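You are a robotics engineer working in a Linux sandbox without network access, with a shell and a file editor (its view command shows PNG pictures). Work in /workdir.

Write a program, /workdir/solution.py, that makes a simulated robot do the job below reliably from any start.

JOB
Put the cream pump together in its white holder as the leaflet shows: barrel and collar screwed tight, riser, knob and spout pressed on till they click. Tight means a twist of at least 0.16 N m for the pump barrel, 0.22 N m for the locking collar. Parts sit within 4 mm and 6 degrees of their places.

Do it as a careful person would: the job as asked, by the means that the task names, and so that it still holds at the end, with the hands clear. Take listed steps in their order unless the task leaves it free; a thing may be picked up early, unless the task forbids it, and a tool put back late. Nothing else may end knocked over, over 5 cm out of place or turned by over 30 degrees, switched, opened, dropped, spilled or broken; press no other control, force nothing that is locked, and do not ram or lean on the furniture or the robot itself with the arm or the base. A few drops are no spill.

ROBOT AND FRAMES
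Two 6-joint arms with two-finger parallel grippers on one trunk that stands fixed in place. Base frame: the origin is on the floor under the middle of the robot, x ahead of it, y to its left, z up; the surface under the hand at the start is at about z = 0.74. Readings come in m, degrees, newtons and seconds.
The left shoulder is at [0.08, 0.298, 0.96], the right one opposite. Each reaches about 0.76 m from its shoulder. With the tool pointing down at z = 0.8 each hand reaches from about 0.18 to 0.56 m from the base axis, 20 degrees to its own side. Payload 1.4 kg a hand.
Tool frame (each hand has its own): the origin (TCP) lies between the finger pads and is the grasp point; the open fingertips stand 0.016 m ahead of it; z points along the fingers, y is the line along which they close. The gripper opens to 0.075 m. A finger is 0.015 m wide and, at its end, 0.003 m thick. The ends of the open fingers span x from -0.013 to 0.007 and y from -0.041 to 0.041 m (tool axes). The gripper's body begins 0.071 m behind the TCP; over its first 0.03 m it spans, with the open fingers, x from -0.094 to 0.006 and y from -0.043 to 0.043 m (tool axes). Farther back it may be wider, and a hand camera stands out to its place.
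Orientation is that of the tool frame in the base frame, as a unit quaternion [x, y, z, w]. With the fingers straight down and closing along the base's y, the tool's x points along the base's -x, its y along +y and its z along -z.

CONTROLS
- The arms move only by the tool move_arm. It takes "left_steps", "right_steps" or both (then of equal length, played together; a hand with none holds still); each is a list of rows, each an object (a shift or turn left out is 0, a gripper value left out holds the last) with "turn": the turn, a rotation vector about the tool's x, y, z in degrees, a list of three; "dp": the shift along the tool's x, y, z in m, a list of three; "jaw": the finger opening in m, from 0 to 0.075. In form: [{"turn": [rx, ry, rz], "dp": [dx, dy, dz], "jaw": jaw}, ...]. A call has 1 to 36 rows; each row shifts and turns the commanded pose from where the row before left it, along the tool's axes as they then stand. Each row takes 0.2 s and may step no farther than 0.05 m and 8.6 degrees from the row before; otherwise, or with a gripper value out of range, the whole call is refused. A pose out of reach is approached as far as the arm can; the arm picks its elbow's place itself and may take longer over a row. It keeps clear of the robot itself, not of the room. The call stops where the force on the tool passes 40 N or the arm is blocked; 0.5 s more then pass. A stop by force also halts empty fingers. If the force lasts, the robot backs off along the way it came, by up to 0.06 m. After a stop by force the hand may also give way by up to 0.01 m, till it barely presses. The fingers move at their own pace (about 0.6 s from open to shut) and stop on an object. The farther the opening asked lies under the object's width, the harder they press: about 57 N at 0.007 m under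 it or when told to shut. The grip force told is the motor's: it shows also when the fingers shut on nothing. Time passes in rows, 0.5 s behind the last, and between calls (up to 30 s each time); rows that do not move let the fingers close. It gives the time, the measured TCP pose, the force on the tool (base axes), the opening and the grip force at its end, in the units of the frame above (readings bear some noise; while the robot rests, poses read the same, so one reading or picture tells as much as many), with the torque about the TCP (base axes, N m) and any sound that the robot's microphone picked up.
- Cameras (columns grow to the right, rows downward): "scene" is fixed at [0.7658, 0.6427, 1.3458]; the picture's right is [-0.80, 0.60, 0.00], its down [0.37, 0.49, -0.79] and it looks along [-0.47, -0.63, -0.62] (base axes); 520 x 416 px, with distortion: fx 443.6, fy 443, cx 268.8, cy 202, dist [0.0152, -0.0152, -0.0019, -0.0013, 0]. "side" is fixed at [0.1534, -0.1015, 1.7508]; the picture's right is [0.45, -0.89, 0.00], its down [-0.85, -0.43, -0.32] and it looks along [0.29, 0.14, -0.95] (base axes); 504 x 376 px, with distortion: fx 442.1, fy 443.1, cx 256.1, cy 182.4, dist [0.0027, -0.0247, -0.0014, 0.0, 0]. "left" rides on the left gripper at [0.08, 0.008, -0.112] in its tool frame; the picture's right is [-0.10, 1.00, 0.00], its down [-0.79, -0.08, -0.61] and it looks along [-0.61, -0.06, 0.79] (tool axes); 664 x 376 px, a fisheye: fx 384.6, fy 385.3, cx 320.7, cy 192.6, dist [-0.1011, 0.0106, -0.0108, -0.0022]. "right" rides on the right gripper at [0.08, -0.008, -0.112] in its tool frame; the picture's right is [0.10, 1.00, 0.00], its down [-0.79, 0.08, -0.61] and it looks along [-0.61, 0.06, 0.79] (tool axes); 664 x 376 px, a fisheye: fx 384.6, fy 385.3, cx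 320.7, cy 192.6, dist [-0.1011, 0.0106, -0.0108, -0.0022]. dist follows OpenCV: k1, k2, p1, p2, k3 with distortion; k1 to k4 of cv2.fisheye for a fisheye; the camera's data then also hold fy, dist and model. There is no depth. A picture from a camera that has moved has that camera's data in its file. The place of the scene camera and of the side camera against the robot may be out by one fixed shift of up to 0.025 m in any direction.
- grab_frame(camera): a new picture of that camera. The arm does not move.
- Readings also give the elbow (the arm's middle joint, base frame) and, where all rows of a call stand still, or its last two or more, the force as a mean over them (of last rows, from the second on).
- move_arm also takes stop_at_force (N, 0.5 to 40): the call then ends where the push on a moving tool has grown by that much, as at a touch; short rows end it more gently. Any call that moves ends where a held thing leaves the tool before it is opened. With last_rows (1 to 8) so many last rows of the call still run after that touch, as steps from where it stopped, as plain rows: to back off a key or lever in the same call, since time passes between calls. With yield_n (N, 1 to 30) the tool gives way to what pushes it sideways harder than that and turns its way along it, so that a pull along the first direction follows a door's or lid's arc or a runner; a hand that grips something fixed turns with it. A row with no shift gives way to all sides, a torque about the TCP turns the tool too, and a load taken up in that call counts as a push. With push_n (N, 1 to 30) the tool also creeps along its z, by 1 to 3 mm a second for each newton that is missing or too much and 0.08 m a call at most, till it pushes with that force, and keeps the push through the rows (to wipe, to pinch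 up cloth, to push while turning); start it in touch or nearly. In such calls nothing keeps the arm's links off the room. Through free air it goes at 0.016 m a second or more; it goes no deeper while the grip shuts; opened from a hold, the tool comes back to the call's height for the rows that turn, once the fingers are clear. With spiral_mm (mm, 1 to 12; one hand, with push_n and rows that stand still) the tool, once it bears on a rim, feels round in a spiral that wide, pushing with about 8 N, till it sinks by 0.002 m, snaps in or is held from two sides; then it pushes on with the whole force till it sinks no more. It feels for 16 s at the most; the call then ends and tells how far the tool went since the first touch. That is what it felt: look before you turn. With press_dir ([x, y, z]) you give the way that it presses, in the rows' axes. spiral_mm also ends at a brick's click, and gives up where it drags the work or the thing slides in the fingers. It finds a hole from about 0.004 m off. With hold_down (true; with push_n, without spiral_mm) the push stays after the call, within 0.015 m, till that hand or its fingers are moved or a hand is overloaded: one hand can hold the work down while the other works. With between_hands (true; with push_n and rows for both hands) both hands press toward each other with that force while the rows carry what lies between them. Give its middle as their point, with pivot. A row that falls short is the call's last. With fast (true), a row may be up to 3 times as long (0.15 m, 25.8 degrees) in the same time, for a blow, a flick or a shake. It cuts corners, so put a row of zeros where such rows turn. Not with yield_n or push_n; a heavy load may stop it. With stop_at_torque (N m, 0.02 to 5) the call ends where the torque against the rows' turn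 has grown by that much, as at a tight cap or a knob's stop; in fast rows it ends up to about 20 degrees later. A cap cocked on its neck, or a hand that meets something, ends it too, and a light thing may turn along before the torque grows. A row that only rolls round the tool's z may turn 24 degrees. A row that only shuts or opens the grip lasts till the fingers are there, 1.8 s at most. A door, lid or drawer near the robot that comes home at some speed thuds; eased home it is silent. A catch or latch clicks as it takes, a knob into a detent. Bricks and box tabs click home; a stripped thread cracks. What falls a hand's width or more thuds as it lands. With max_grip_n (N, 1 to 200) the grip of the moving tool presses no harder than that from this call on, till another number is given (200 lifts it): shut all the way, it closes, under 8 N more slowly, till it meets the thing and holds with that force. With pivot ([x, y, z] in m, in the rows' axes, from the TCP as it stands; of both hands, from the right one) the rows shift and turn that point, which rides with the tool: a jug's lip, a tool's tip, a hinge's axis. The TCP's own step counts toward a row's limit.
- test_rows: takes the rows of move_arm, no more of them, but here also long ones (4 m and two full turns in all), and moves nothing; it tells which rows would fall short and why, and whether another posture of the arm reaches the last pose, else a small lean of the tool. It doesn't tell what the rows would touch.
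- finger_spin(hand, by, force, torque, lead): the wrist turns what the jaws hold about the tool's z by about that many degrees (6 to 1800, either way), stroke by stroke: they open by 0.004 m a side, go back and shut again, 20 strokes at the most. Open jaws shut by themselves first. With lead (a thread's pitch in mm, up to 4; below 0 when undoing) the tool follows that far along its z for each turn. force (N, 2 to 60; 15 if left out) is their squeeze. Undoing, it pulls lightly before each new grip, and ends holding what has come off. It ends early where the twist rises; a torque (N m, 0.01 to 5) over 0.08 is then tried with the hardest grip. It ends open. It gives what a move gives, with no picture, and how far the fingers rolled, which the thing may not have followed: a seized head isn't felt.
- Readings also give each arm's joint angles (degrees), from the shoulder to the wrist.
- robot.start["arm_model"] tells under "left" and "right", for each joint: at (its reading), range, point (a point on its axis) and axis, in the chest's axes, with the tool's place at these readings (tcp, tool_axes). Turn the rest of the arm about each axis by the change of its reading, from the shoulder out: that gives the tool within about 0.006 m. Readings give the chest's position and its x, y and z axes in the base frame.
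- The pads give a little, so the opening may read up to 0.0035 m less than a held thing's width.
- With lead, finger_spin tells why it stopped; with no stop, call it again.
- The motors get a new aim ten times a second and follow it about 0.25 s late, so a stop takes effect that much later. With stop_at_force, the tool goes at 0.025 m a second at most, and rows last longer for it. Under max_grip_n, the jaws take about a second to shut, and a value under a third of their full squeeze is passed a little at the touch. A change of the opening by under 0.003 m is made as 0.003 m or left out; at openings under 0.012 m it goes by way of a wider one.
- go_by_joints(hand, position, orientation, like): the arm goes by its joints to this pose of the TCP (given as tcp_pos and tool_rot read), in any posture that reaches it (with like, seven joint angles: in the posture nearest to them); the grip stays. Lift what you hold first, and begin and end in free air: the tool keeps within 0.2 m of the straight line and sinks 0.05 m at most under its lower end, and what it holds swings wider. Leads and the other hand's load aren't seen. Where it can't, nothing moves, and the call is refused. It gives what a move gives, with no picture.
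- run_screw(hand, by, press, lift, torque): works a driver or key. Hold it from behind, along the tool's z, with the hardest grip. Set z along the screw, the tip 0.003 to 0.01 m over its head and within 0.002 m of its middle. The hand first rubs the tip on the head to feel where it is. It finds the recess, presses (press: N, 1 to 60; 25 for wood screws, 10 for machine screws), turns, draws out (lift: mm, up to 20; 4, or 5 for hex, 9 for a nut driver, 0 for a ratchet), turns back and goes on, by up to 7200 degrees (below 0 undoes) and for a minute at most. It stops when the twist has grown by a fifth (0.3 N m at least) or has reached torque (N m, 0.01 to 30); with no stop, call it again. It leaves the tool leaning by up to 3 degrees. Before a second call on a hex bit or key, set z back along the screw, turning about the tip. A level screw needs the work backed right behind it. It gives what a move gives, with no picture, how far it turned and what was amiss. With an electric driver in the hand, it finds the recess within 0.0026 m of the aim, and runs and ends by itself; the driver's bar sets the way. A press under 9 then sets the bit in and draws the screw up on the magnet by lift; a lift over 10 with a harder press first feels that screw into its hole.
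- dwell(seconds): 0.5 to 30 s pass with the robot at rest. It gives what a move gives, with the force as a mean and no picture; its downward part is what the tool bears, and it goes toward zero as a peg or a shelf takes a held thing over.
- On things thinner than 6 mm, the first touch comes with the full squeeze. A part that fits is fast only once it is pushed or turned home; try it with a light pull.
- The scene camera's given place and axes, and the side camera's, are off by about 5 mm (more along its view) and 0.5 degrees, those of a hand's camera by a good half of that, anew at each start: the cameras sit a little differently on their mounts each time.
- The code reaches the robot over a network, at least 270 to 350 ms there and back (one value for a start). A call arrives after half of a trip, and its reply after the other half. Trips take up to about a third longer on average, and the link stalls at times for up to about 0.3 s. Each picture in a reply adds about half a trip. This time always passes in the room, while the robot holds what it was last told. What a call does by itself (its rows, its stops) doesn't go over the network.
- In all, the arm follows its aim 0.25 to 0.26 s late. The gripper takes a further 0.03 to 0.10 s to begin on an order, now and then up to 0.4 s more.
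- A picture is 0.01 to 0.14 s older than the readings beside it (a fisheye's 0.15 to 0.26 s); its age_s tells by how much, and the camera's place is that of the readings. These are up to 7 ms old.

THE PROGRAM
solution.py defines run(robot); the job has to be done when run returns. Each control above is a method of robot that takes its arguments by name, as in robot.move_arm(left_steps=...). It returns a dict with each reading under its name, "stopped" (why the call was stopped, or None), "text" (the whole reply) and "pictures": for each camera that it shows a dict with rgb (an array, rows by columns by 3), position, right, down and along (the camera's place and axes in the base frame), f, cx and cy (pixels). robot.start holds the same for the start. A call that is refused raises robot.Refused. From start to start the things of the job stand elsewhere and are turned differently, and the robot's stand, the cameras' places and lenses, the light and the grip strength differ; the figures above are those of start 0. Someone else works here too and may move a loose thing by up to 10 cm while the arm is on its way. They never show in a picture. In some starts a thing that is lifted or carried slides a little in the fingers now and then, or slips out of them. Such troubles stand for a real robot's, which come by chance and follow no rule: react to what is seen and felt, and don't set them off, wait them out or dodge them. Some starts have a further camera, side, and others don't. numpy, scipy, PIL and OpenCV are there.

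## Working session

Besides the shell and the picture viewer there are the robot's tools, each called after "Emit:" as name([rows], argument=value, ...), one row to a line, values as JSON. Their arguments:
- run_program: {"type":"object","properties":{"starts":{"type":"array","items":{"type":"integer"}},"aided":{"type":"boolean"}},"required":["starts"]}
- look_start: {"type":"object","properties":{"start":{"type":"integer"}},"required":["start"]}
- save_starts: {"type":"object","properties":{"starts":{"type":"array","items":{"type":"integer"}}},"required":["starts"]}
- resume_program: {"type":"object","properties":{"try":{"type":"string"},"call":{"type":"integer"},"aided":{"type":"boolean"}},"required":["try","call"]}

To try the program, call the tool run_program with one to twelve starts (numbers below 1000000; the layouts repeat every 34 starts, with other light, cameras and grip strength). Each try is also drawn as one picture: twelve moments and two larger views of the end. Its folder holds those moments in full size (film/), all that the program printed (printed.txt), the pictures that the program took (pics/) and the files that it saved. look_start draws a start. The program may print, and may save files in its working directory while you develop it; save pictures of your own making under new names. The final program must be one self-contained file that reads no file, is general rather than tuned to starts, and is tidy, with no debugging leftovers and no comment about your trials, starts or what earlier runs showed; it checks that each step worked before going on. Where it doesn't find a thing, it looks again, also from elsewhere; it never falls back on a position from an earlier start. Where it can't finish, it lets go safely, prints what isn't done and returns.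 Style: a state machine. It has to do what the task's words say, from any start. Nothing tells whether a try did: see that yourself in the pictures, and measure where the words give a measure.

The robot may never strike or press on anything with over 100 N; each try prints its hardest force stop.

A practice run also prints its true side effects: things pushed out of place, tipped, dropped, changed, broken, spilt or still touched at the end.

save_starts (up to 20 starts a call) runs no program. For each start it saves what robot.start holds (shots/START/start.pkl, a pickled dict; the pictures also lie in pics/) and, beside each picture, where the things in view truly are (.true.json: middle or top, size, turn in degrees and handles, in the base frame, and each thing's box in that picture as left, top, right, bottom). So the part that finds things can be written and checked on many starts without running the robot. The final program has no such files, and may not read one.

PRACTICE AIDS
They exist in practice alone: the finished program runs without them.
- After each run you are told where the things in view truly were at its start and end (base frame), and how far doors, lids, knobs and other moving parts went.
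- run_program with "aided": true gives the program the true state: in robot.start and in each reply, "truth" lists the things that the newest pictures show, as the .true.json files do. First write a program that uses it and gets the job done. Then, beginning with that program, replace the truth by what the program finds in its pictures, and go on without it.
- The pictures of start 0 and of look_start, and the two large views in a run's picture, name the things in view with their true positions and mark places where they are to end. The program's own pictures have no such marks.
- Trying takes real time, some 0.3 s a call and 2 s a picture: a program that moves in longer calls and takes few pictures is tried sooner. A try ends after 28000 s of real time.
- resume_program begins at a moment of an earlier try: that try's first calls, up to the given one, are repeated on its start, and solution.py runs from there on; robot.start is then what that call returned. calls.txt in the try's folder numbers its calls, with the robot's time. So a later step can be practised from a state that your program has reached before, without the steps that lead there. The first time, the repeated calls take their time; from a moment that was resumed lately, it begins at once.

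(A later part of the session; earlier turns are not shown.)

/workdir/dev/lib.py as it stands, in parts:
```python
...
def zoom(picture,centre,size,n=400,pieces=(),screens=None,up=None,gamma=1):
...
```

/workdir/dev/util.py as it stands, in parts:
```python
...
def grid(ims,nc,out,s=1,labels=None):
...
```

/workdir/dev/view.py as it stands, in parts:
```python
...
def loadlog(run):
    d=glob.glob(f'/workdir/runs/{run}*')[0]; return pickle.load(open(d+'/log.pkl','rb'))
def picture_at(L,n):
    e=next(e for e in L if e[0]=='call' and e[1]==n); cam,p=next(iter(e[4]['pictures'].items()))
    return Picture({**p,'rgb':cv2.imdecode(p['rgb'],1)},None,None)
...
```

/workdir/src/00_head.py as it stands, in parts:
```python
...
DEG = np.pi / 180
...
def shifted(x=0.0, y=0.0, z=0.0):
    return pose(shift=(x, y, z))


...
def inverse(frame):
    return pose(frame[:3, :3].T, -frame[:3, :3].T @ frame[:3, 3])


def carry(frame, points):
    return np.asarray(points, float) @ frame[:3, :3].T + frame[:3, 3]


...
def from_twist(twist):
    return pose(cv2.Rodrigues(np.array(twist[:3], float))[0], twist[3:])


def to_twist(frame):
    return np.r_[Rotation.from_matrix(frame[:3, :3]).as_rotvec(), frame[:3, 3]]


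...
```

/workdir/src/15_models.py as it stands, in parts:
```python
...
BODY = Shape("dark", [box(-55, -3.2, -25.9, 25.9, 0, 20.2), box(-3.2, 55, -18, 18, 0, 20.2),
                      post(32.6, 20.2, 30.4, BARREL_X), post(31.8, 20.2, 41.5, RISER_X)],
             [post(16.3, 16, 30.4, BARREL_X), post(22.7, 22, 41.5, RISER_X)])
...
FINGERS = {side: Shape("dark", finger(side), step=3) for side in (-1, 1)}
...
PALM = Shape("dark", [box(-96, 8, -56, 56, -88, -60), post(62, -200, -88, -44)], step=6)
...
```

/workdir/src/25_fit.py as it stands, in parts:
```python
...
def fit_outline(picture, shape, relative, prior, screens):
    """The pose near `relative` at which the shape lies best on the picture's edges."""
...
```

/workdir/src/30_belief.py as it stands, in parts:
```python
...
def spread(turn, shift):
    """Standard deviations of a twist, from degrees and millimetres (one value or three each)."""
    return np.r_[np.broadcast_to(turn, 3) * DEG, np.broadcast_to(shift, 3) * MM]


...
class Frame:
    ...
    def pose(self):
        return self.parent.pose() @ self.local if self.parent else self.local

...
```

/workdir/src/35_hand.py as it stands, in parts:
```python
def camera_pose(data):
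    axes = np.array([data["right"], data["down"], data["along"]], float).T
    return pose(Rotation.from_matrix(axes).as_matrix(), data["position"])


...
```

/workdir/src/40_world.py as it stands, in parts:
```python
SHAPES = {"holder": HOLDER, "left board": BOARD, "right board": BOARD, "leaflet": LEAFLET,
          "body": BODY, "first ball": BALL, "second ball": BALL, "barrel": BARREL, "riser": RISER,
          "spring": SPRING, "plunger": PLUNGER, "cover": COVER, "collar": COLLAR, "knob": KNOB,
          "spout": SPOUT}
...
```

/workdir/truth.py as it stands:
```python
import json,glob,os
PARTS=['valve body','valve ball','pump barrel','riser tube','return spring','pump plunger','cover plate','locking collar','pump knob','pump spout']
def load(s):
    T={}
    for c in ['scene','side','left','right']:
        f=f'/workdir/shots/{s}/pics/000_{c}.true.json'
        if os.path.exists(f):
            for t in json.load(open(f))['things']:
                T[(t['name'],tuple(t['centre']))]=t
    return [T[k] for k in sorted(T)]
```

```bash
cd /workdir/dev && python view.py 008 58,59,64,65 - 
```

```text
(no output)
```

View /workdir/tmp/a.png

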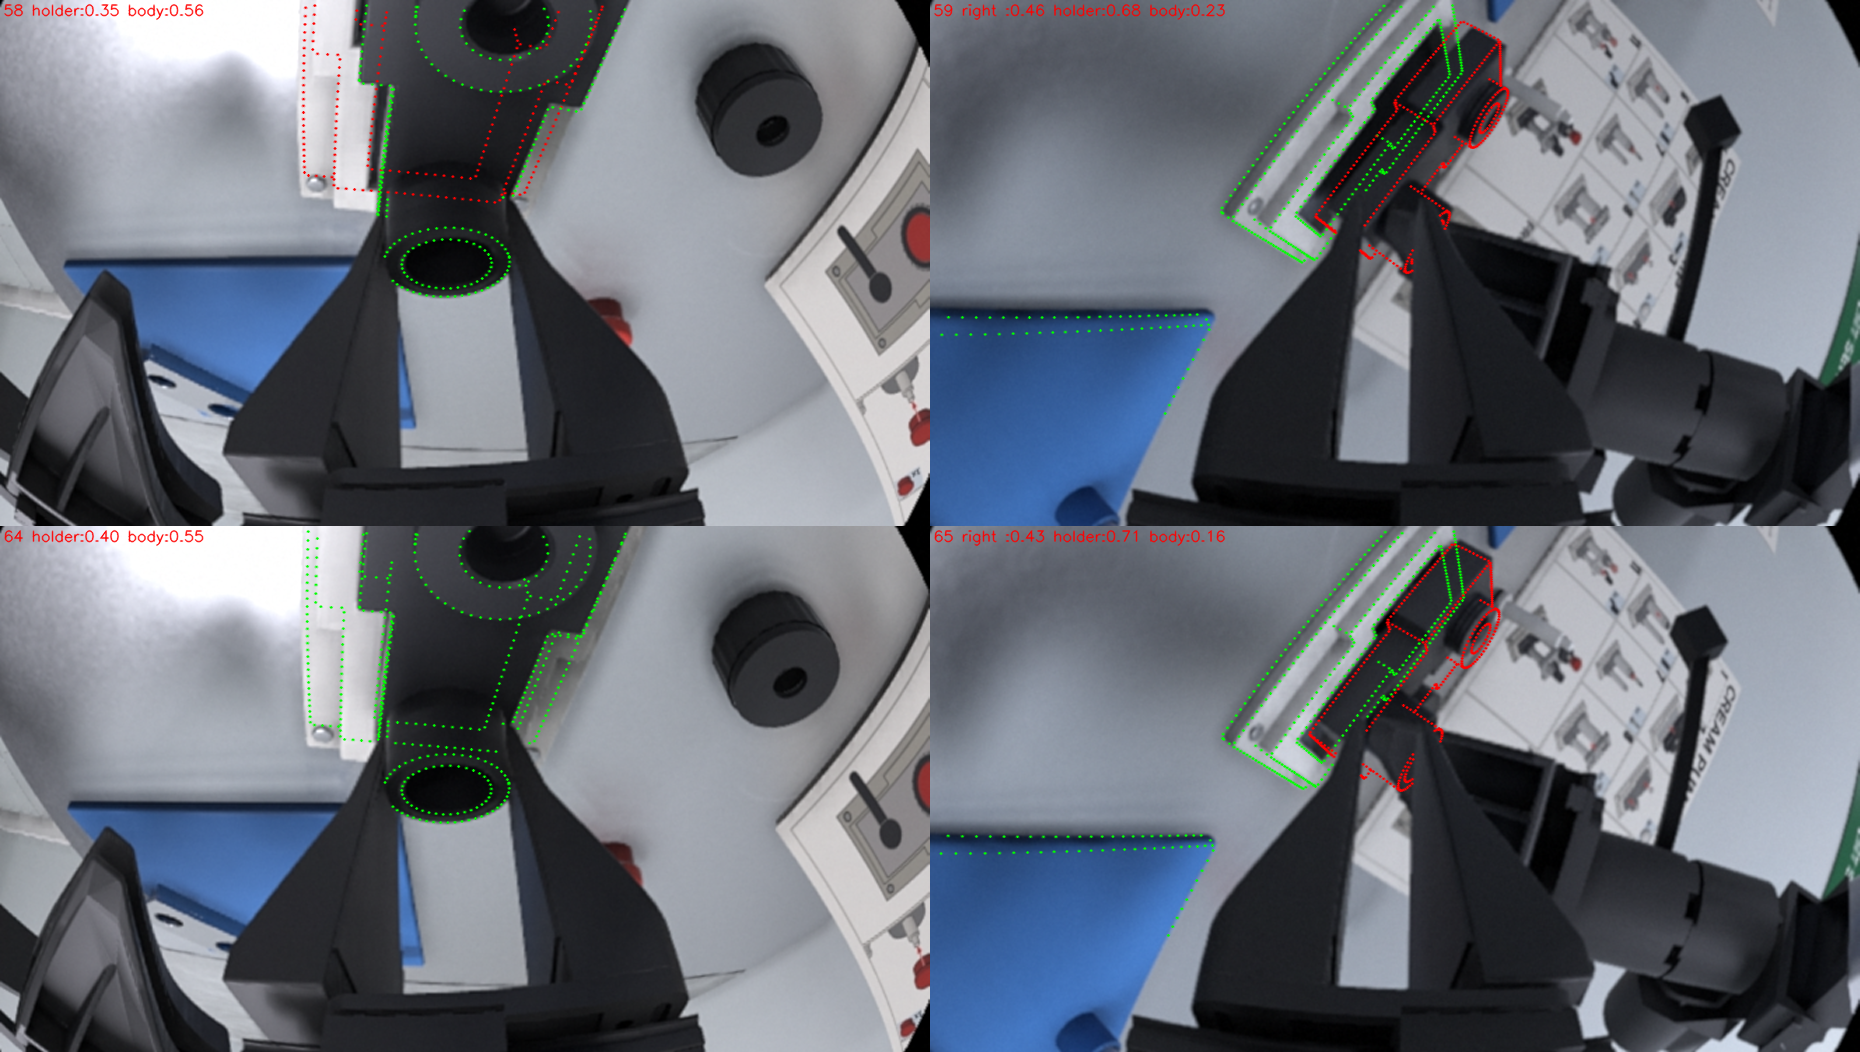

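```bash
cd /workdir/dev && cat > t13.py <<'E'
from view import *
L=loadlog('008')
def rel(a,b): return to_twist(inverse(a)@b)/spread(1,1)
for e in L:
    if e[0]=='fit' and e[1]>40: print(e[1],e[2],e[3],'%.2f %.0f'%(e[6],e[7]),rel(e[4],e[5]), 'obj',(e[8]@e[5])[:3,3]*1e3)
for e in L:
    if e[0]=='call' and e[1] in (44,54,57,63): print(e[1],e[4]['left_joint angles'],e[4]['right_joint angles'])
E
python t13.py
```

```text
42 left left board 0.71 97 [ 0.022  0.645  0.45  -3.52   5.969 -1.762] obj [448.538 245.725 747.666]
42 left body 0.61 75 [ 0.727 -0.055 -0.236 -0.222  0.601  1.46 ] obj [329.993 317.377 745.311]
47 left left board 0.74 91 [ 0.149  0.056  0.047 -0.537  2.285 -0.118] obj [448.342 245.815 747.822]
47 left body 0.59 93 [ 0.278  0.327  0.23  -0.64   0.039  1.041] obj [329.352 317.468 745.71 ]
52 left left board 0.71 87 [ 0.186 -0.031  0.183 -0.838  1.216 -0.199] obj [448.25  245.868 747.879]
52 left body 0.56 109 [-0.348  0.256  0.228 -0.767 -0.023  0.332] obj [328.896 317.518 745.819]
55 left left board 0.78 83 [-0.035 -0.175 -0.054  0.003  0.87  -0.752] obj [448.316 245.863 747.832]
55 left body 0.58 94 [ 0.671 -0.078 -0.003 -0.002 -0.001 -0.267] obj [326.725 318.227 773.012]
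58 left holder 0.35 61 [ 0.528 -0.605  0.122  3.379  1.514  5.087] obj [488.806  -2.125 751.902]
58 left body 0.56 93 [ 0.246 -0.032 -0.093  0.272  0.111 -0.234] obj [492.086   0.246 773.079]
59 right right board 0.46 41 [ 0.537  0.365 -0.506 -1.535  2.041  0.834] obj [ 404.048 -247.082  748.826]
59 right holder 0.68 126 [ 1.185  0.759 -0.017 -4.41   0.834  5.959] obj [487.039   1.229 746.901]
59 right body 0.23 75 [-1.127  1.33   0.261 -5.427 -5.798 -7.659] obj [486.327   5.752 765.429]
64 left holder 0.40 89 [ 0.108 -0.658  0.237  4.964 -1.398  2.164] obj [487.208   1.265 746.8  ]
64 left body 0.55 93 [ 0.244  0.289  0.057  0.372  0.133 -0.206] obj [488.492   5.914 758.88 ]
65 right right board 0.43 41 [-0.102  0.004 -0.323 -0.831 -0.917 -1.011] obj [ 401.162 -248.264  746.983]
65 right holder 0.71 124 [ 0.582  0.123 -0.256 -0.071 -0.452  0.535] obj [487.034   1.287 746.879]
65 right body 0.16 72 [-0.172  0.217 -0.032 -0.469 -0.206  0.57 ] obj [488.208   6.58  759.535]
79 left holder 0.27 82 [ 0.162 -0.28   0.588 -0.123  1.171  1.613] obj [488.366   1.412 748.39 ]
79 left body 0.33 83 [-0.049  0.34  -0.098  0.17   0.132 -0.328] obj [486.256  -3.244 752.106]
80 right right board 0.44 41 [-0.124 -0.094 -0.291 -0.637 -0.962 -0.9  ] obj [ 401.105 -248.471  747.094]
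80 right holder 0.71 99 [ 0.208  0.12  -0.202 -0.008  0.342 -0.272] obj [487.366   1.333 746.633]
80 right body 0.15 45 [-0.106 -0.022  0.037 -0.438  0.12   0.675] obj [486.232  -2.625 753.08 ]
44 [-1.6, 6.3, 0.0, 145.4, -2.0, 92.3, 5.0] [-9.6, -14.2, 0.0, 109.3, 64.0, 89.7, 3.2]
54 [-1.7, 2.8, 0.0, 143.7, 3.4, 93.0, 5.4] [-9.6, -14.2, 0.0, 109.3, 64.0, 89.7, 3.2]
57 [36.5, 64.9, 0.0, 42.8, 54.6, 77.4, -35.9] [28.7, 23.1, 0.0, 150.9, -53.5, 81.1, 73.7]
63 [36.5, 64.4, 0.0, 46.6, 52.0, 76.6, -36.5] [28.6, 23.2, 0.0, 151.0, -53.5, 81.1, 73.7]
```

```bash
cd /workdir/dev && cat > t14.py <<'E'
from view import *
L=loadlog('008')
def rel(a,b): return to_twist(inverse(a)@b)/spread(1,1)
ims=[];labs=[]
for n in (58,59,64,65):
    p=picture_at(L,n); F={e[3]:e for e in L if e[0]=='fit' and e[1]==n}
    e=F['body']; hand=inverse(e[8])@e[10]; scr=[(PALM,hand)]+[(FINGERS[s],hand@shifted(y=s*e[9]/2)) for s in (-1,1)]
    R={k:F[k][5] for k in ('body','holder')}
    for it in range(2):
      for k,o in (('body','holder'),('holder','body')):
        best=None; rng=np.random.default_rng(it)
        for t in range(25):
            f=fit_outline(p,SHAPES[k],R[k]@from_twist(rng.normal(size=6)*spread(2,4)*(t>0)),np.diag(spread(2,3)**2),scr+[(SHAPES[o],R[o])])
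            if best is None or f.support>best.support: best=f
        R[k]=best.relative
        if it: print(n,k,'%.2f %.0f'%(best.share,best.support),rel(F[k][5],R[k]),'sd',np.sqrt(np.diag(np.linalg.inv(best.information+1e-3*np.eye(6))))/spread(1,1))
    print('   body in holder',rel(R['holder'],R['body']))
    c=carry(R['body'],BODY.centre)
    ims+=[zoom(p,c,0.19,620,[(SHAPES[k],R[k]) for k in R],scr+[(SHAPES[k],R[k]) for k in R],e[8][2,:3],0.6)]; labs.append(n)
grid(ims,2,'/workdir/tmp/a.png',1,labs)
E
python t14.py
```

```text
58 body 0.56 55 [ 1.697 -1.306 -0.963  2.737  1.063 -2.038] sd [0.229 0.182 0.094 0.248 0.094 0.19 ]
58 holder 0.57 50 [-0.632  2.297 -0.511 -0.279  0.433 11.535] sd [0.303 0.204 0.112 0.311 0.057 0.189]
   body in holder [ 2.682 -2.782 -0.003  0.506  4.062  7.64 ]
59 body 0.46 35 [-2.85   1.284 -1.973 -6.148  9.841 -2.708] sd [0.389 0.225 0.593 0.291 0.745 0.223]
59 holder 0.71 91 [ 2.583 -0.337 -0.817  0.077  1.606  0.815] sd [0.439 0.18  0.262 0.126 0.577 0.277]
   body in holder [ -6.162   2.947  -0.018 -11.061   7.964  14.76 ]
64 body 0.65 62 [-3.153  1.404 -0.18  -2.726 -1.671  2.2  ] sd [0.178 0.147 0.082 0.187 0.075 0.135]
64 holder 0.49 49 [ 0.898 -0.849 -0.405  1.018  0.179  9.406] sd [0.226 0.214 0.096 0.228 0.043 0.154]
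   body in holder [-3.874  3.204 -0.071 -8.28  -0.51   5.044]
65 body 0.43 31 [-4.396  0.417 -0.034 -3.455 -5.856 -2.606] sd [0.357 0.284 0.734 0.437 1.109 0.339]
65 holder 0.72 82 [ 1.709 -0.063 -0.362 -0.107  1.298  0.375] sd [0.4   0.204 0.304 0.133 0.758 0.417]
   body in holder [-6.407  1.297  0.231 -8.672 -5.704  9.923]
```

View /workdir/tmp/a.png

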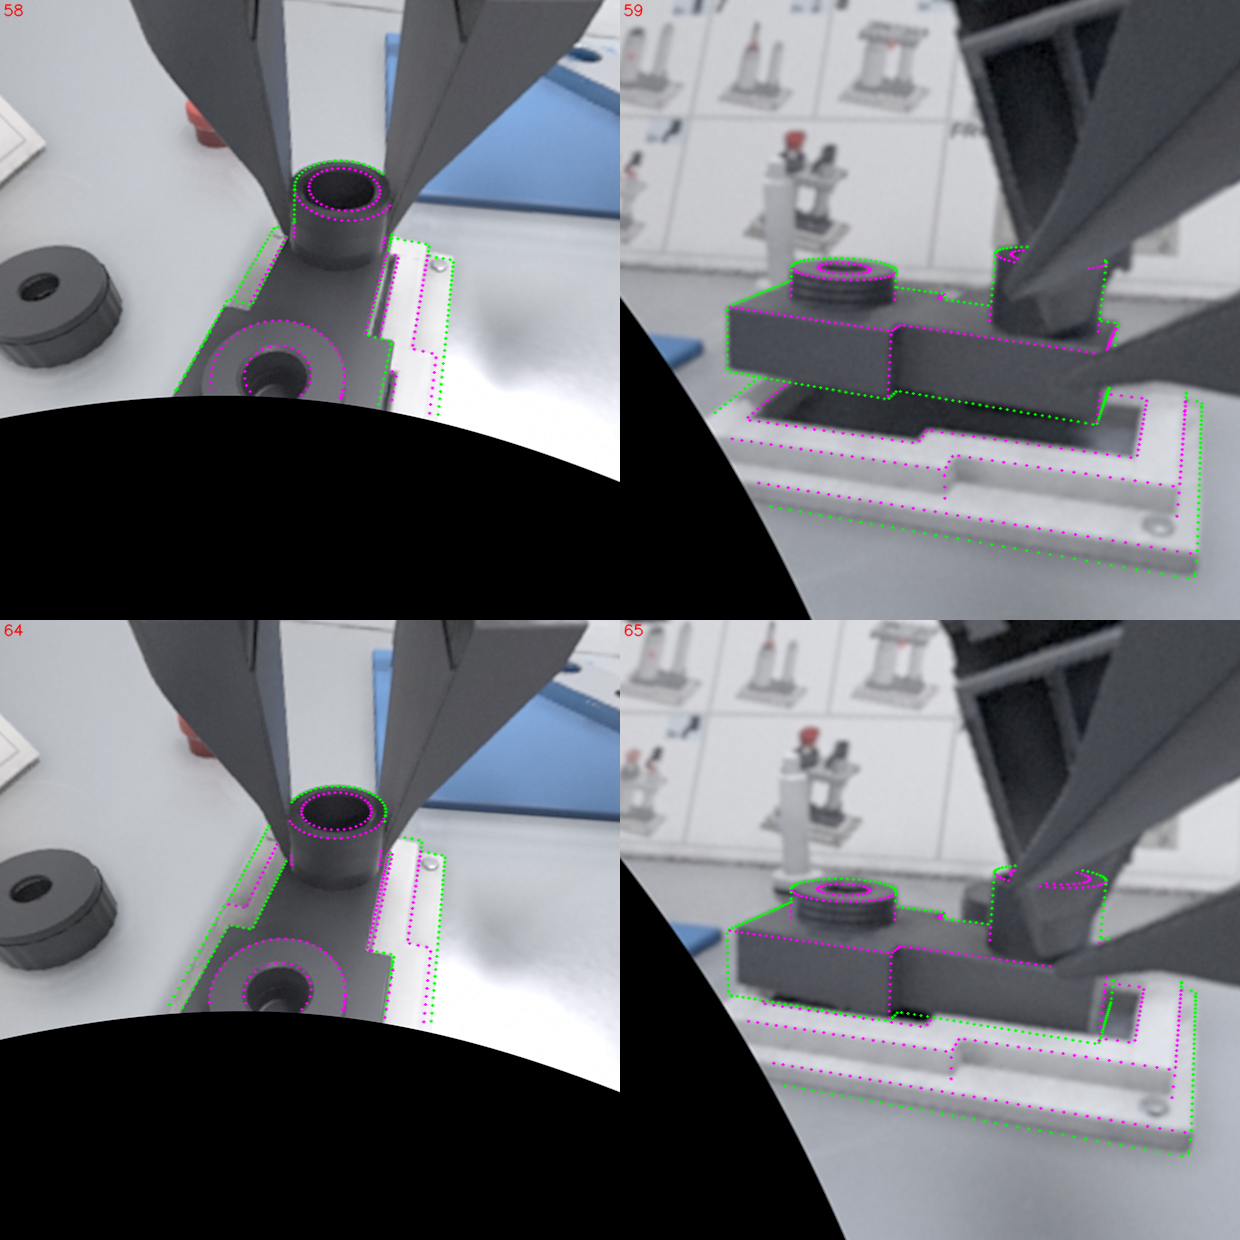

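```bash
cd /workdir/dev && cat cal1.py cal2.py calm.py; ls -la ../tmp | head -40
```

```text
from util import *
from base import *
from truth import load
from scipy.optimize import least_squares
from scipy.ndimage import map_coordinates
def rect(l,w,z,step=0.006):
    C=np.array([[-l/2,-w/2,z],[l/2,-w/2,z],[l/2,w/2,z],[-l/2,w/2,z]]); P=[];D=[]
    for a,b in zip(C,np.roll(C,-1,0)):
        n=int(np.linalg.norm(b-a)/step); t=(np.arange(n)+.5)/n
        P.append(a+t[:,None]*(b-a)); D.append(np.tile((b-a)/np.linalg.norm(b-a),(n,1)))
    return np.vstack(P),np.vstack(D)
def blue(rgb):
    f=rgb.astype(np.float32); return (f[...,2]-f[...,0])/(f[...,2]+f[...,0]+20)
def board_pts(B,cam):
    P,D=rect(0.24,0.2,0.008); P=app(B,P); D=D@B[:3,:3].T; N=np.cross(D,[0,0,1.])
    facing=((cam-P)*N).sum(1)>0; P[facing,2]-=0.008
    return P,D,N
def boards(s):
    return [T(Rz(rad(t['yaw'])),[t['centre'][0],t['centre'][1],0.74]) for t in load(s) if t['name']=='drying board']
def match(pic,F,C,P,D,N,rng):
    Ci=inv(C); X=app(Ci,P); u=project(pic,X); t=project(pic,app(Ci,P+1e-3*D))-u; n=np.c_[t[:,1],-t[:,0]]; n/=np.linalg.norm(n,axis=1)[:,None]
    o=project(pic,app(Ci,P+1e-3*N))-u; n*=np.sign((n*o).sum(1))[:,None]
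    s=np.arange(-rng-2,rng+2.1,0.5); S=u[:,None]+s[None,:,None]*n[:,None]
    V=map_coordinates(F,[S[...,1],S[...,0]],order=1,cval=np.nan); G=np.nan_to_num(V[:,:-4]-V[:,4:]); s=s[2:-2]
    k=G[:,1:-1].argmax(1)+1; i=np.arange(len(k)); g=G[i,k]; dd=0.5*(G[i,k-1]-G[i,k+1])/(G[i,k-1]-2*g+G[i,k+1]-1e-9)
    good=(g>8)&(X[:,2]>0.02)&(u[:,0]>25)&(u[:,0]<620)&(u[:,1]>3)&(u[:,1]<372)
    return good,u+n*(s[k]+0.5*np.clip(dd,-1,1))[:,None],n
def handmask(L,h):
    ims=np.array([cv2.cvtColor(e['pic']['rgb'],cv2.COLOR_RGB2GRAY) for e in L if e['cam']==h])
    return cv2.dilate((np.percentile(ims,80,axis=0)<135).astype(np.uint8),np.ones((9,9)))>0
def fitcam(e,Bs,mask,C0=None):
    pic=e['pic']; C0=campose(pic) if C0 is None else C0; f=pic['rgb'].astype(np.float32); F=cv2.GaussianBlur(f[...,2]-f[...,0],(0,0),0.7); F[mask]=np.nan
    x=np.zeros(6); mk=lambda x:T(expm(x[:3])@C0[:3,:3],C0[:3,3]+x[3:])
    for rng in (30,20,10,5,3,2):
        C=mk(x); P,D,N=[np.vstack(a) for a in zip(*[board_pts(B,C[:3,3]) for B in Bs])]
        g,u,n=match(pic,F,C,P,D,N,rng); P,u,n=P[g],u[g],n[g]
        res=lambda x:np.r_[((project(pic,app(inv(mk(x)),P))-u)*n).sum(1),x[:3]/0.1,x[3:]/(0.003 if rng>10 else 0.03)]
        r=least_squares(res,x,loss='cauchy',f_scale=rng/5); x=r.x
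    cov=np.linalg.inv(r.jac.T@r.jac)
    return mk(x),x,g.sum(),np.median(abs(r.fun[:-6])),np.sqrt(np.diag(cov))
if __name__=='__main__':
  for s in (0,17):
    L=pickle.load(open(f'/workdir/runs/004_start{s}/log.pkl','rb')); Bs=boards(s); M={h:handmask(L,h) for h in SIDE}; ims=[]; out=[]
    for i,e in enumerate(L):
        h=e['cam']; C,x,n,m,sd=fitcam(e,Bs,M[h]); Tr=pose_of(e['r'],h); rel=inv(Tr)@campose(e['pic']); Tt=C@inv(rel)
        out.append((C,n,m,sd))
        if s==0 and i%2==0: print(i,h[0],deg(e['tag']).round(0).astype(int),'tcp',((Tt[:3,3]-Tr[:3,3])*1000).round(0),'rot',deg(x[:3]).round(1),n,round(m,2),(sd[3:].max()*1000).round(1))
        im=e['pic']['rgb'].copy()
        for CC,col in((campose(e['pic']),(255,0,0)),(C,(0,255,0))):
            for B in Bs:
                for u in project(e['pic'],app(inv(CC),board_pts(B,CC[:3,3])[0])): cv2.circle(im,tuple(np.clip(u,-99,999).round().astype(int)),1,col,-1)
        ims.append(im)
    pickle.dump(out,open(f'/workdir/tmp/cal{s}.pkl','wb'))
    if s==0: idx=[0,6,20,26,36,52]; grid([ims[i] for i in idx],3,'/workdir/tmp/a.png',1,idx)
from cal1 import *
def feats(h,q):
    a,q2,q3,q4,b,r=q; phi=q2+q3+q4
    M=fk(h,q); com=app(M,[-0.04,0,-0.11]); rad_=np.array([np.cos(a),np.sin(a),0])
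    uc=(com-[0.06,0.3*SIDE[h],0])@rad_-0.02; ue=L1*np.sin(q2); uw=ue+L2*np.sin(q2+q3-A2)
    t4=1.0*(uc-uw); t3=1.0*(uc-ue)+1.0*(uw-ue)*0.6; t2=uc+1.0*(ue+0.6*(uw-ue))+1.4*ue/2
    ax5=Rz(a)@Ry(phi)@[1,0,0]; W=app(M,[-X4,0,-L4]); t5=np.cross(com-W,[0,0,-1])@ax5
    return np.array([t2,t3,t4,t5])
NP=16
def model(h,q,rel,x):
    t=feats(h,q); dq=x[:6].copy(); dq[1:5]+=x[6:10]*(t-[0.7,0.38,0,0])
    return fk(h,q+dq)@rel@T(expm(x[10:13]),x[13:16])
for s in (0,17):
    L=pickle.load(open(f'/workdir/runs/004_start{s}/log.pkl','rb')); Bs0=boards(s); M={h:handmask(L,h) for h in SIDE}
    rel={h:np.median([inv(pose_of(e['r'],h))@campose(e['pic']) for e in L if e['cam']==h],axis=0) for h in SIDE}
    for h in SIDE: u,_,v=np.linalg.svd(rel[h][:3,:3]); rel[h][:3,:3]=u@v
    for e in L:
        e['q']=ik(e['cam'],campose(e['pic'])@inv(rel[e['cam']])); f=e['pic']['rgb'].astype(np.float32); e['F']=cv2.GaussianBlur(f[...,2]-f[...,0],(0,0),0.7); e['F'][M[e['cam']]]=np.nan
    x=np.zeros(2*NP+6); sig=np.r_[np.tile(np.r_[[0.05]*6,[0.1,0.1,0.3,0.3],[0.01]*3,[0.004]*3],2),[0.0004,0.0004,0.005]*2]
    getB=lambda x:[B@T(Rz(x[2*NP+3*i+2]),[*x[2*NP+3*i:2*NP+3*i+2],0]) for i,B in enumerate(Bs0)]
    cam=lambda e,x:model(e['cam'],e['q'],rel[e['cam']],x[:NP] if e['cam']=='left' else x[NP:2*NP])
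    for rng in (30,15,8,5,4):
        Bs=getB(x); obs=[]
        for e in L:
            C=cam(e,x)
            for i,B in enumerate(Bs):
                P,D,N=board_pts(B,C[:3,3]); g,u,n=match(e['pic'],e['F'],C,P,D,N,rng); obs.append((e,i,app(inv(B),P[g]),u[g],n[g]))
        def res(x):
            Bs=getB(x); return np.concatenate([((project(e['pic'],app(inv(cam(e,x))@Bs[i],P))-u)*n).sum(1) for e,i,P,u,n in obs if len(P)]+[x/sig*2])
        r=least_squares(res,x,loss='soft_l1',f_scale=rng/8,x_scale=sig,max_nfev=8); x=r.x
    print(s,'median res',np.median(abs(r.fun)),np.percentile(abs(r.fun),90))
    for k in (0,NP): print(' off',deg(x[k:k+6]).round(2),'compl',deg(x[k+6:k+10]).round(2),'cam',deg(x[k+10:k+13]).round(2),(x[k+13:k+16]*1000).round(1))
    print(x[2*NP:])
    out=[]
    for i,e in enumerate(L):
        C,d,n,m,sd=fitcam(e,getB(x),M[e['cam']],cam(e,x)) if False else (None,)*5
    pickle.dump(dict(C=[cam(e,x) for e in L],B=getB(x),x=x,rel=rel),open(f'/workdir/tmp/cal{s}.pkl','wb'))
    k=0;per={}
    for e,i,P,u,n in obs: per.setdefault(id(e),[]).extend(r.fun[k:k+len(P)]); k+=len(P)
    print(np.round([np.median(np.abs(v)) for v in per.values()],1))
from util import *
def feats(h,q):
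    a,q2,q3,q4,b,r=q; phi=q2+q3+q4
    M=fk(h,q); com=app(M,[-0.04,0,-0.11]); rad_=np.array([np.cos(a),np.sin(a),0])
    uc=(com-[0.06,0.3*SIDE[h],0])@rad_-0.02; ue=L1*np.sin(q2); uw=ue+L2*np.sin(q2+q3-A2)
    t4=1.0*(uc-uw); t3=1.0*(uc-ue)+1.0*(uw-ue)*0.6; t2=uc+1.0*(ue+0.6*(uw-ue))+1.4*ue/2
    ax5=Rz(a)@Ry(phi)@[1,0,0]; W=app(M,[-X4,0,-L4]); t5=np.cross(com-W,[0,0,-1])@ax5
    return np.array([t2,t3,t4,t5])
def tool_true(h,q,K):
    x=K['x'][:16] if h=='left' else K['x'][16:32]
    t=feats(h,q); dq=x[:6].copy(); dq[1:5]+=x[6:10]*(t-[0.7,0.38,0,0])
    return fk(h,q+dq),K['rel'][h]@T(expm(x[10:13]),x[13:16])
def cam_true(e,K):
    h=e['cam']; a,b=tool_true(h,ik(h,campose(e['pic'])@inv(K['rel'][h])),K); return a@b
def gridlines(im,w,h,res,c,step=0.01):
    im=np.ascontiguousarray(im)
    for k in range(-40,41):
        x=int((k*step-c[0]+w/2)/res); y=int((h/2-(k*step-c[1]))/res); col=(255,0,0) if k==0 else (0,200,0) if k%5==0 else None
        if col: cv2.line(im,(x,0),(x,9999),col,1); cv2.line(im,(0,y),(9999,y),col,1)
        for j in range(-40,41): cv2.circle(im,(x,int((h/2-(j*step-c[1]))/res)),1,(255,255,0),-1)
    return im
total 180088
drwxr-xr-x 2 agent agent     4096 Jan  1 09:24 .
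drwxr-xr-x 9 agent agent     4096 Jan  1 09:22 ..
-rw-r--r-- 1 agent agent   459359 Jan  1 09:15 W0.pkl
-rw-r--r-- 1 agent agent  1334995 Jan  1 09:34 a.png
-rw-r--r-- 1 agent agent  4129174 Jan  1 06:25 b.png
-rw-r--r-- 1 agent agent    10744 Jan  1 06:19 cal0.pkl
-rw-r--r-- 1 agent agent    10744 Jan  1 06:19 cal17.pkl
-rw-r--r-- 1 agent agent 39521796 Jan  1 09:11 close0.pkl
-rw-r--r-- 1 agent agent     6061 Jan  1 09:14 fing.pkl
-rw-r--r-- 1 agent agent  3360458 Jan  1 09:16 ims_barrel.pkl
-rw-r--r-- 1 agent agent  3360458 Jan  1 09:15 ims_body.pkl
-rw-r--r-- 1 agent agent  2400362 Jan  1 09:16 ims_collar.pkl
-rw-r--r-- 1 agent agent  2880410 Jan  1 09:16 ims_cover.pkl
-rw-r--r-- 1 agent agent  3840506 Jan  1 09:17 ims_holder.pkl
-rw-r--r-- 1 agent agent  1920314 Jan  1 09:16 ims_knob.pkl
-rw-r--r-- 1 agent agent  2880410 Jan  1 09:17 ims_plunger.pkl
-rw-r--r-- 1 agent agent  3840506 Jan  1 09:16 ims_riser.pkl
-rw-r--r-- 1 agent agent  2880410 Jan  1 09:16 ims_spout.pkl
-rw-r--r-- 1 agent agent  7426691 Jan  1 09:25 log.pkl
-rw-r--r-- 1 agent agent  3358360 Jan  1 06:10 scene0.png
-rw-r--r-- 1 agent agent  3595243 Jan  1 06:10 side0.png
-rw-r--r-- 1 agent agent  3579332 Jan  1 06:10 side1.png
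-rw-r--r-- 1 agent agent  2984412 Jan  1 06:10 side2.png
-rw-r--r-- 1 agent agent   151262 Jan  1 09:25 snap_hover.pkl
-rw-r--r-- 1 agent agent   150962 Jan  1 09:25 snap_survey.pkl
-rw-r--r-- 1 agent agent   924728 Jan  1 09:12 t4.pkl
-rw-r--r-- 1 agent agent 89346079 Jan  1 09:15 views0.pkl
```

```bash
cd /workdir/dev && cat > t15.py <<'E'
from view import *
import xb
for name in ('survey','hover'):
    c=xb.thaw(f'/workdir/runs/008_start0/snap_{name}.pkl',globals())
    P=c.world.belief.covariance
    for h in c.world.hands.values():
        print(name,h.name,'off',h.errors[:6]/DEG,'sag',h.errors[6:10]/DEG,'play',h.errors[10:]/DEG)
        print('      sd',np.sqrt(np.diag(P)[h.part])/DEG)
        print('      cam',to_twist(inverse(h.mount)@h.camera.local)/spread(1,1))
        print('      true-read',(h.pose()[:3,3]-h.reading[:3,3])*1e3,to_twist(inverse(h.reading)@h.pose())[:3]/DEG)
for s in (0,17):
    K=pickle.load(open(f'/workdir/tmp/cal{s}.pkl','rb')); x=K['x']
    for k in (0,16): print(s,'off',x[k:k+6]/DEG,'sag',x[k+6:k+10]/DEG,'cam',x[k+10:k+13]/DEG,x[k+13:k+16]*1e3)
    L=pickle.load(open(f'/workdir/runs/004_start{s}/log.pkl','rb'))
    for i,(e,C) in enumerate(zip(L,K['C'])):
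        if i%6==0:
            h=e['cam']; Tr=camera_pose(e['pic'])@inverse(K['rel'][h]); xx=x[:16] if h=='left' else x[16:32]
            Tt=C@inverse(K['rel'][h]@from_twist(xx[10:16]))
            print(h[0],np.round(np.array(e['tag'])/DEG),'tcp err',(Tt[:3,3]-Tr[:3,3])*1e3,'rot',to_twist(inverse(Tr)@Tt)[:3]/DEG)
E
cat > xb.py <<'E'
import pickle
def thaw(path,G):
    class U(pickle.Unpickler):
        def persistent_load(s,k): return G[k]
        def find_class(s,m,n): return G[n] if n in G and not m.startswith(('numpy','builtins')) else super().find_class(m,n)
    return U(open(path,'rb')).load()
E
python t15.py
```

```text
survey left off [-0.135  1.797 -2.178  2.885 -0.851  0.112] sag [-2.645  4.933 -2.684  0.96 ] play [ 0.     0.001  0.    -0.    -0.     0.   ]
      sd [0.105 0.155 0.228 0.224 0.176 0.217 0.351 2.621 3.759 3.353 0.2   0.2   0.3   0.4   0.4   0.4  ]
      cam [-0.066  0.107 -0.013 -0.072 -1.471  3.616]
      true-read [-2.503  1.598 -4.2  ] [-0.892  3.849  0.196]
survey right off [-0.161  1.55  -2.4    2.939  0.112 -3.033] sag [-1.225  4.325  1.779  2.49 ] play [-0.     0.001  0.    -0.     0.    -0.   ]
      sd [0.109 0.147 0.212 0.212 0.178 0.218 0.349 2.654 3.783 3.352 0.2   0.2   0.3   0.4   0.4   0.4  ]
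      cam [ 0.011  0.012  0.059 -3.677 -0.158  8.477]
      true-read [-3.752 -2.769  0.39 ] [ 0.259  2.957 -2.873]
hover left off [-0.064  1.517 -1.717  2.72  -0.776  0.317] sag [-2.155  2.177  0.017  1.12 ] play [ 0.237  0.085  0.112  0.162 -0.326  0.459]
      sd [0.094 0.123 0.177 0.198 0.159 0.194 0.282 2.026 3.435 3.321 0.139 0.159 0.249 0.248 0.278 0.244]
      cam [-0.098  0.077 -0.029  0.067 -1.494  3.455]
      true-read [-2.28   8.383 -1.854] [0.292 2.364 0.079]
hover right off [-0.27   1.53  -2.498  3.055  0.044 -3.088] sag [-1.101  5.166  8.412  3.258] play [-0.334 -0.013 -0.094  0.764 -0.003 -0.082]
      sd [0.104 0.134 0.17  0.203 0.172 0.205 0.349 1.772 3.313 3.347 0.141 0.161 0.258 0.344 0.266 0.224]
      cam [ 0.103 -0.012  0.042 -3.617  0.031  8.538]
      true-read [  7.583  -1.781 -13.275] [ 3.109  0.399 -2.361]
0 off [ 1.008 -0.324  1.045  2.498 -0.347  0.487] sag [ 1.701 10.314  6.822 -0.644] cam [-0.208  0.149  0.406] [-0.847 -0.351 -0.821]
0 off [ 0.317  1.041 -1.242  2.764 -0.096 -3.635] sag [-0.248  6.704  4.897 -2.486] cam [-0.269  0.128  0.114] [-2.442 -0.317  4.198]
l [ 6. 21. 85. 76. 16. -7.] tcp err [-14.779   5.137  -0.036] rot [-0.596  2.796 -1.367]
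l [ -8.  16.  99.  61.   3. -71.] tcp err [-15.324   9.198  -2.993] rot [-3.259  0.765 -0.654]
l [-17.  15.  92.  69. -15. 104.] tcp err [-14.345  11.654  -4.018] rot [ 3.591 -0.484  0.422]
l [-36.   1. 114.  45.   7. -54.] tcp err [-10.774  16.247  -7.254] rot [-3.269  1.498 -0.891]
l [-22.  29.  82.  65.  19.  39.] tcp err [-12.131  12.928  -2.662] rot [ 1.629  2.581 -1.676]
r [-12.  23.  87.  72. -19. -79.] tcp err [-3.694  2.728 -0.826] rot [-2.59   0.327 -3.079]
r [ 6. 26. 88. 69. -6. 95.] tcp err [-9.559  1.472 -0.443] rot [ 2.61  -0.034 -3.706]
r [ 13.   8.  97.  72.   1. -35.] tcp err [-4.613 -1.481  0.764] rot [-1.761  2.145 -4.035]
r [48. 49. 52. 78. 19.  7.] tcp err [-5.112 -5.983 -0.083] rot [ 0.19   2.402 -4.774]
r [ 26.  41.  58.  79. -18. 100.] tcp err [-10.572  -1.638  -2.819] rot [ 2.692 -0.236 -3.079]
17 off [ 1.131  0.189 -0.43  -0.137  0.691  3.539] sag [ 1.479  2.45  14.75   2.537] cam [-0.219  0.266  0.104] [ 1.71   0.846 -2.488]
17 off [-0.071  1.047 -1.646 -0.43  -0.11   4.14 ] sag [ 1.199  6.159 14.551  2.522] cam [-0.871  0.021  0.167] [-2.458 -3.923 -6.449]
l [ 7. 10. 99. 74. 16. -6.] tcp err [2.783 6.421 1.341] rot [ 0.757 -0.992  2.664]
l [ 5. 18. 93. 73. 11. 81.] tcp err [5.069 5.369 0.862] rot [-0.73  -0.84   2.556]
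l [-20.   8. 104.  61. -15.  80.] tcp err [3.83  3.856 1.487] rot [ 0.046 -0.58   2.373]
l [-50.  48.  57.  77. -16. -91.] tcp err [ 4.727  5.245 -2.445] rot [-0.253  0.755  2.438]
l [-31.  50.  55.  81.  17. -96.] tcp err [ 4.943  5.443 -1.25 ] rot [0.463 0.795 2.523]
r [-12.  22.  88.  72. -19. -79.] tcp err [ 5.911 -0.826  0.699] rot [ 0.972 -0.311  3.873]
r [ 6. 25. 90. 68. -6. 95.] tcp err [12.452  0.684  0.036] rot [-1.068  0.217  4.103]
r [ 13.   7.  99.  72.   1. -35.] tcp err [5.925 4.032 1.802] rot [ 0.507 -0.989  4.241]
r [36. 25. 90. 59. -8. 22.] tcp err [5.722 7.429 0.088] rot [-0.359 -0.618  4.118]
r [ 25.  36.  81.  60. -21. -70.] tcp err [ 3.635  2.612 -1.708] rot [ 0.541 -0.286  3.982]
```

```bash
cd /workdir/dev && cat > t13.py <<'E'
from view import *
L=loadlog('008')
def rel(a,b): return to_twist(inverse(a)@b)/spread(1,1)
for e in L:
    if e[0]=='fit' and e[1]<=40 and ('board' in e[3] or e[3]=='holder'): print(e[1],e[2][0],e[3],'%.2f %.0f'%(e[6],e[7]),rel(e[4],e[5]).round(1), 'obj',((e[8]@e[5])[:3,3]*1e3).round(1))
E
python t13.py; python view.py 008 4,6,8,10 -
```

```text
4 l left board 0.63 29 [ 1.6 -2.7  0.9 17.2 10.   2.5] obj [448. 245. 748.]
4 l right board 0.70 23 [ -0.6  -1.1  -1.1  -1.3 -13.1  13.2] obj [ 403.  -248.4  747.9]
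4 l holder 0.78 28 [ 0.1 -0.1 -0.  -2.1  2.4  0.6] obj [485.2   2.9 747.3]
6 l left board 0.76 52 [-1.3  0.5  1.2 -0.1 -9.1 -4.9] obj [448.7 245.6 748. ]
6 l holder 0.62 172 [-1.2 -0.2  0.6  0.6  2.5 -5.4] obj [486.6   1.6 746. ]
8 l left board 0.85 30 [-1.3  0.9  0.2 -5.7 -8.6 -5.9] obj [448.6 245.9 748. ]
8 l holder 0.48 147 [ 0.  -0.1  0.1 -0.8  0.1  0.5] obj [486.9   1.8 747.4]
10 l left board 0.55 93 [  0.2   1.8  -0.1 -10.3   0.   -4.4] obj [448.3 245.7 748.1]
13 l left board 0.67 38 [ 0.2  0.8 -0.4 -5.6  0.9 -1.1] obj [448.7 245.6 748. ]
15 l left board 0.76 64 [ 1.3 -1.   0.2  8.5  0.6 -0.1] obj [448.5 245.5 748. ]
15 l holder 0.63 5 [ 0.   0.  -0.   0.1 -0.1  0.1] obj [487.4   1.1 746.1]
17 l left board 0.74 35 [-0.4  0.7  0.4 -5.9 -2.6 -3. ] obj [448.5 245.6 748. ]
19 l left board 0.77 80 [-0.7 -0.6  0.   4.8 -6.6 -0.5] obj [447.6 245.6 749. ]
19 l right board 0.27 3 [ 0.  -0.1 -0.   0.1  0.9  0.5] obj [ 403.8 -248.7  748.5]
19 l holder 0.65 114 [ 0.  -0.1  0.5 -1.1  0.4  2.9] obj [486.7   2.  747.5]
24 r left board 0.67 20 [ 2.2  1.6 -2.3 -3.  29.9 21.5] obj [448.  245.5 748. ]
24 r right board 0.67 62 [-0.1  0.3 -0.3  2.9 -4.6 -0. ] obj [ 403.1 -249.1  747.8]
26 r right board 0.78 64 [ -2.2  -0.1  -0.7  -0.4  -9.7 -14.9] obj [ 403.  -249.   747.8]
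26 r holder 0.54 155 [ 0.3  0.5  0.1 -2.6  0.6  7.5] obj [487.    1.4 747.6]
28 r right board 0.75 30 [-0.6 -0.4 -0.   1.7 -3.8 -3.6] obj [ 402.6 -249.3  747.9]
28 r holder 0.69 148 [-0.1  0.4 -0.2  1.5  0.8  3.2] obj [486.7   0.5 748.3]
30 r right board 0.81 92 [-0.5 -1.   0.3  4.1 -4.6 -7.1] obj [ 402.4 -249.1  747.8]
33 r right board 0.74 36 [ 0.5 -0.3  0.2  2.8  3.7 -3. ] obj [ 402.6 -249.   747.8]
35 r right board 0.73 56 [ 0.7  0.6 -0.2 -3.8  3.6 -1.6] obj [ 402.7 -249.1  747.9]
35 r holder 0.39 5 [ 0.  -0.   0.1 -0.3 -0.2  0.3] obj [487.1   1.6 747.1]
37 r right board 0.79 64 [ 0.2 -0.4 -0.1  2.7  0.8  0.4] obj [ 402.7 -249.1  748. ]
39 r left board 0.65 19 [-0.2  0.7  0.7 -8.  -6.8  5.5] obj [448.  245.8 748. ]
39 r right board 0.77 79 [-0.3 -0.3 -0.6  1.9 -3.5  3.7] obj [ 402.2 -249.2  748.7]
39 r holder 0.62 115 [-0.1  0.  -0.3  2.   1.   0.7] obj [486.8   0.1 747.9]
```

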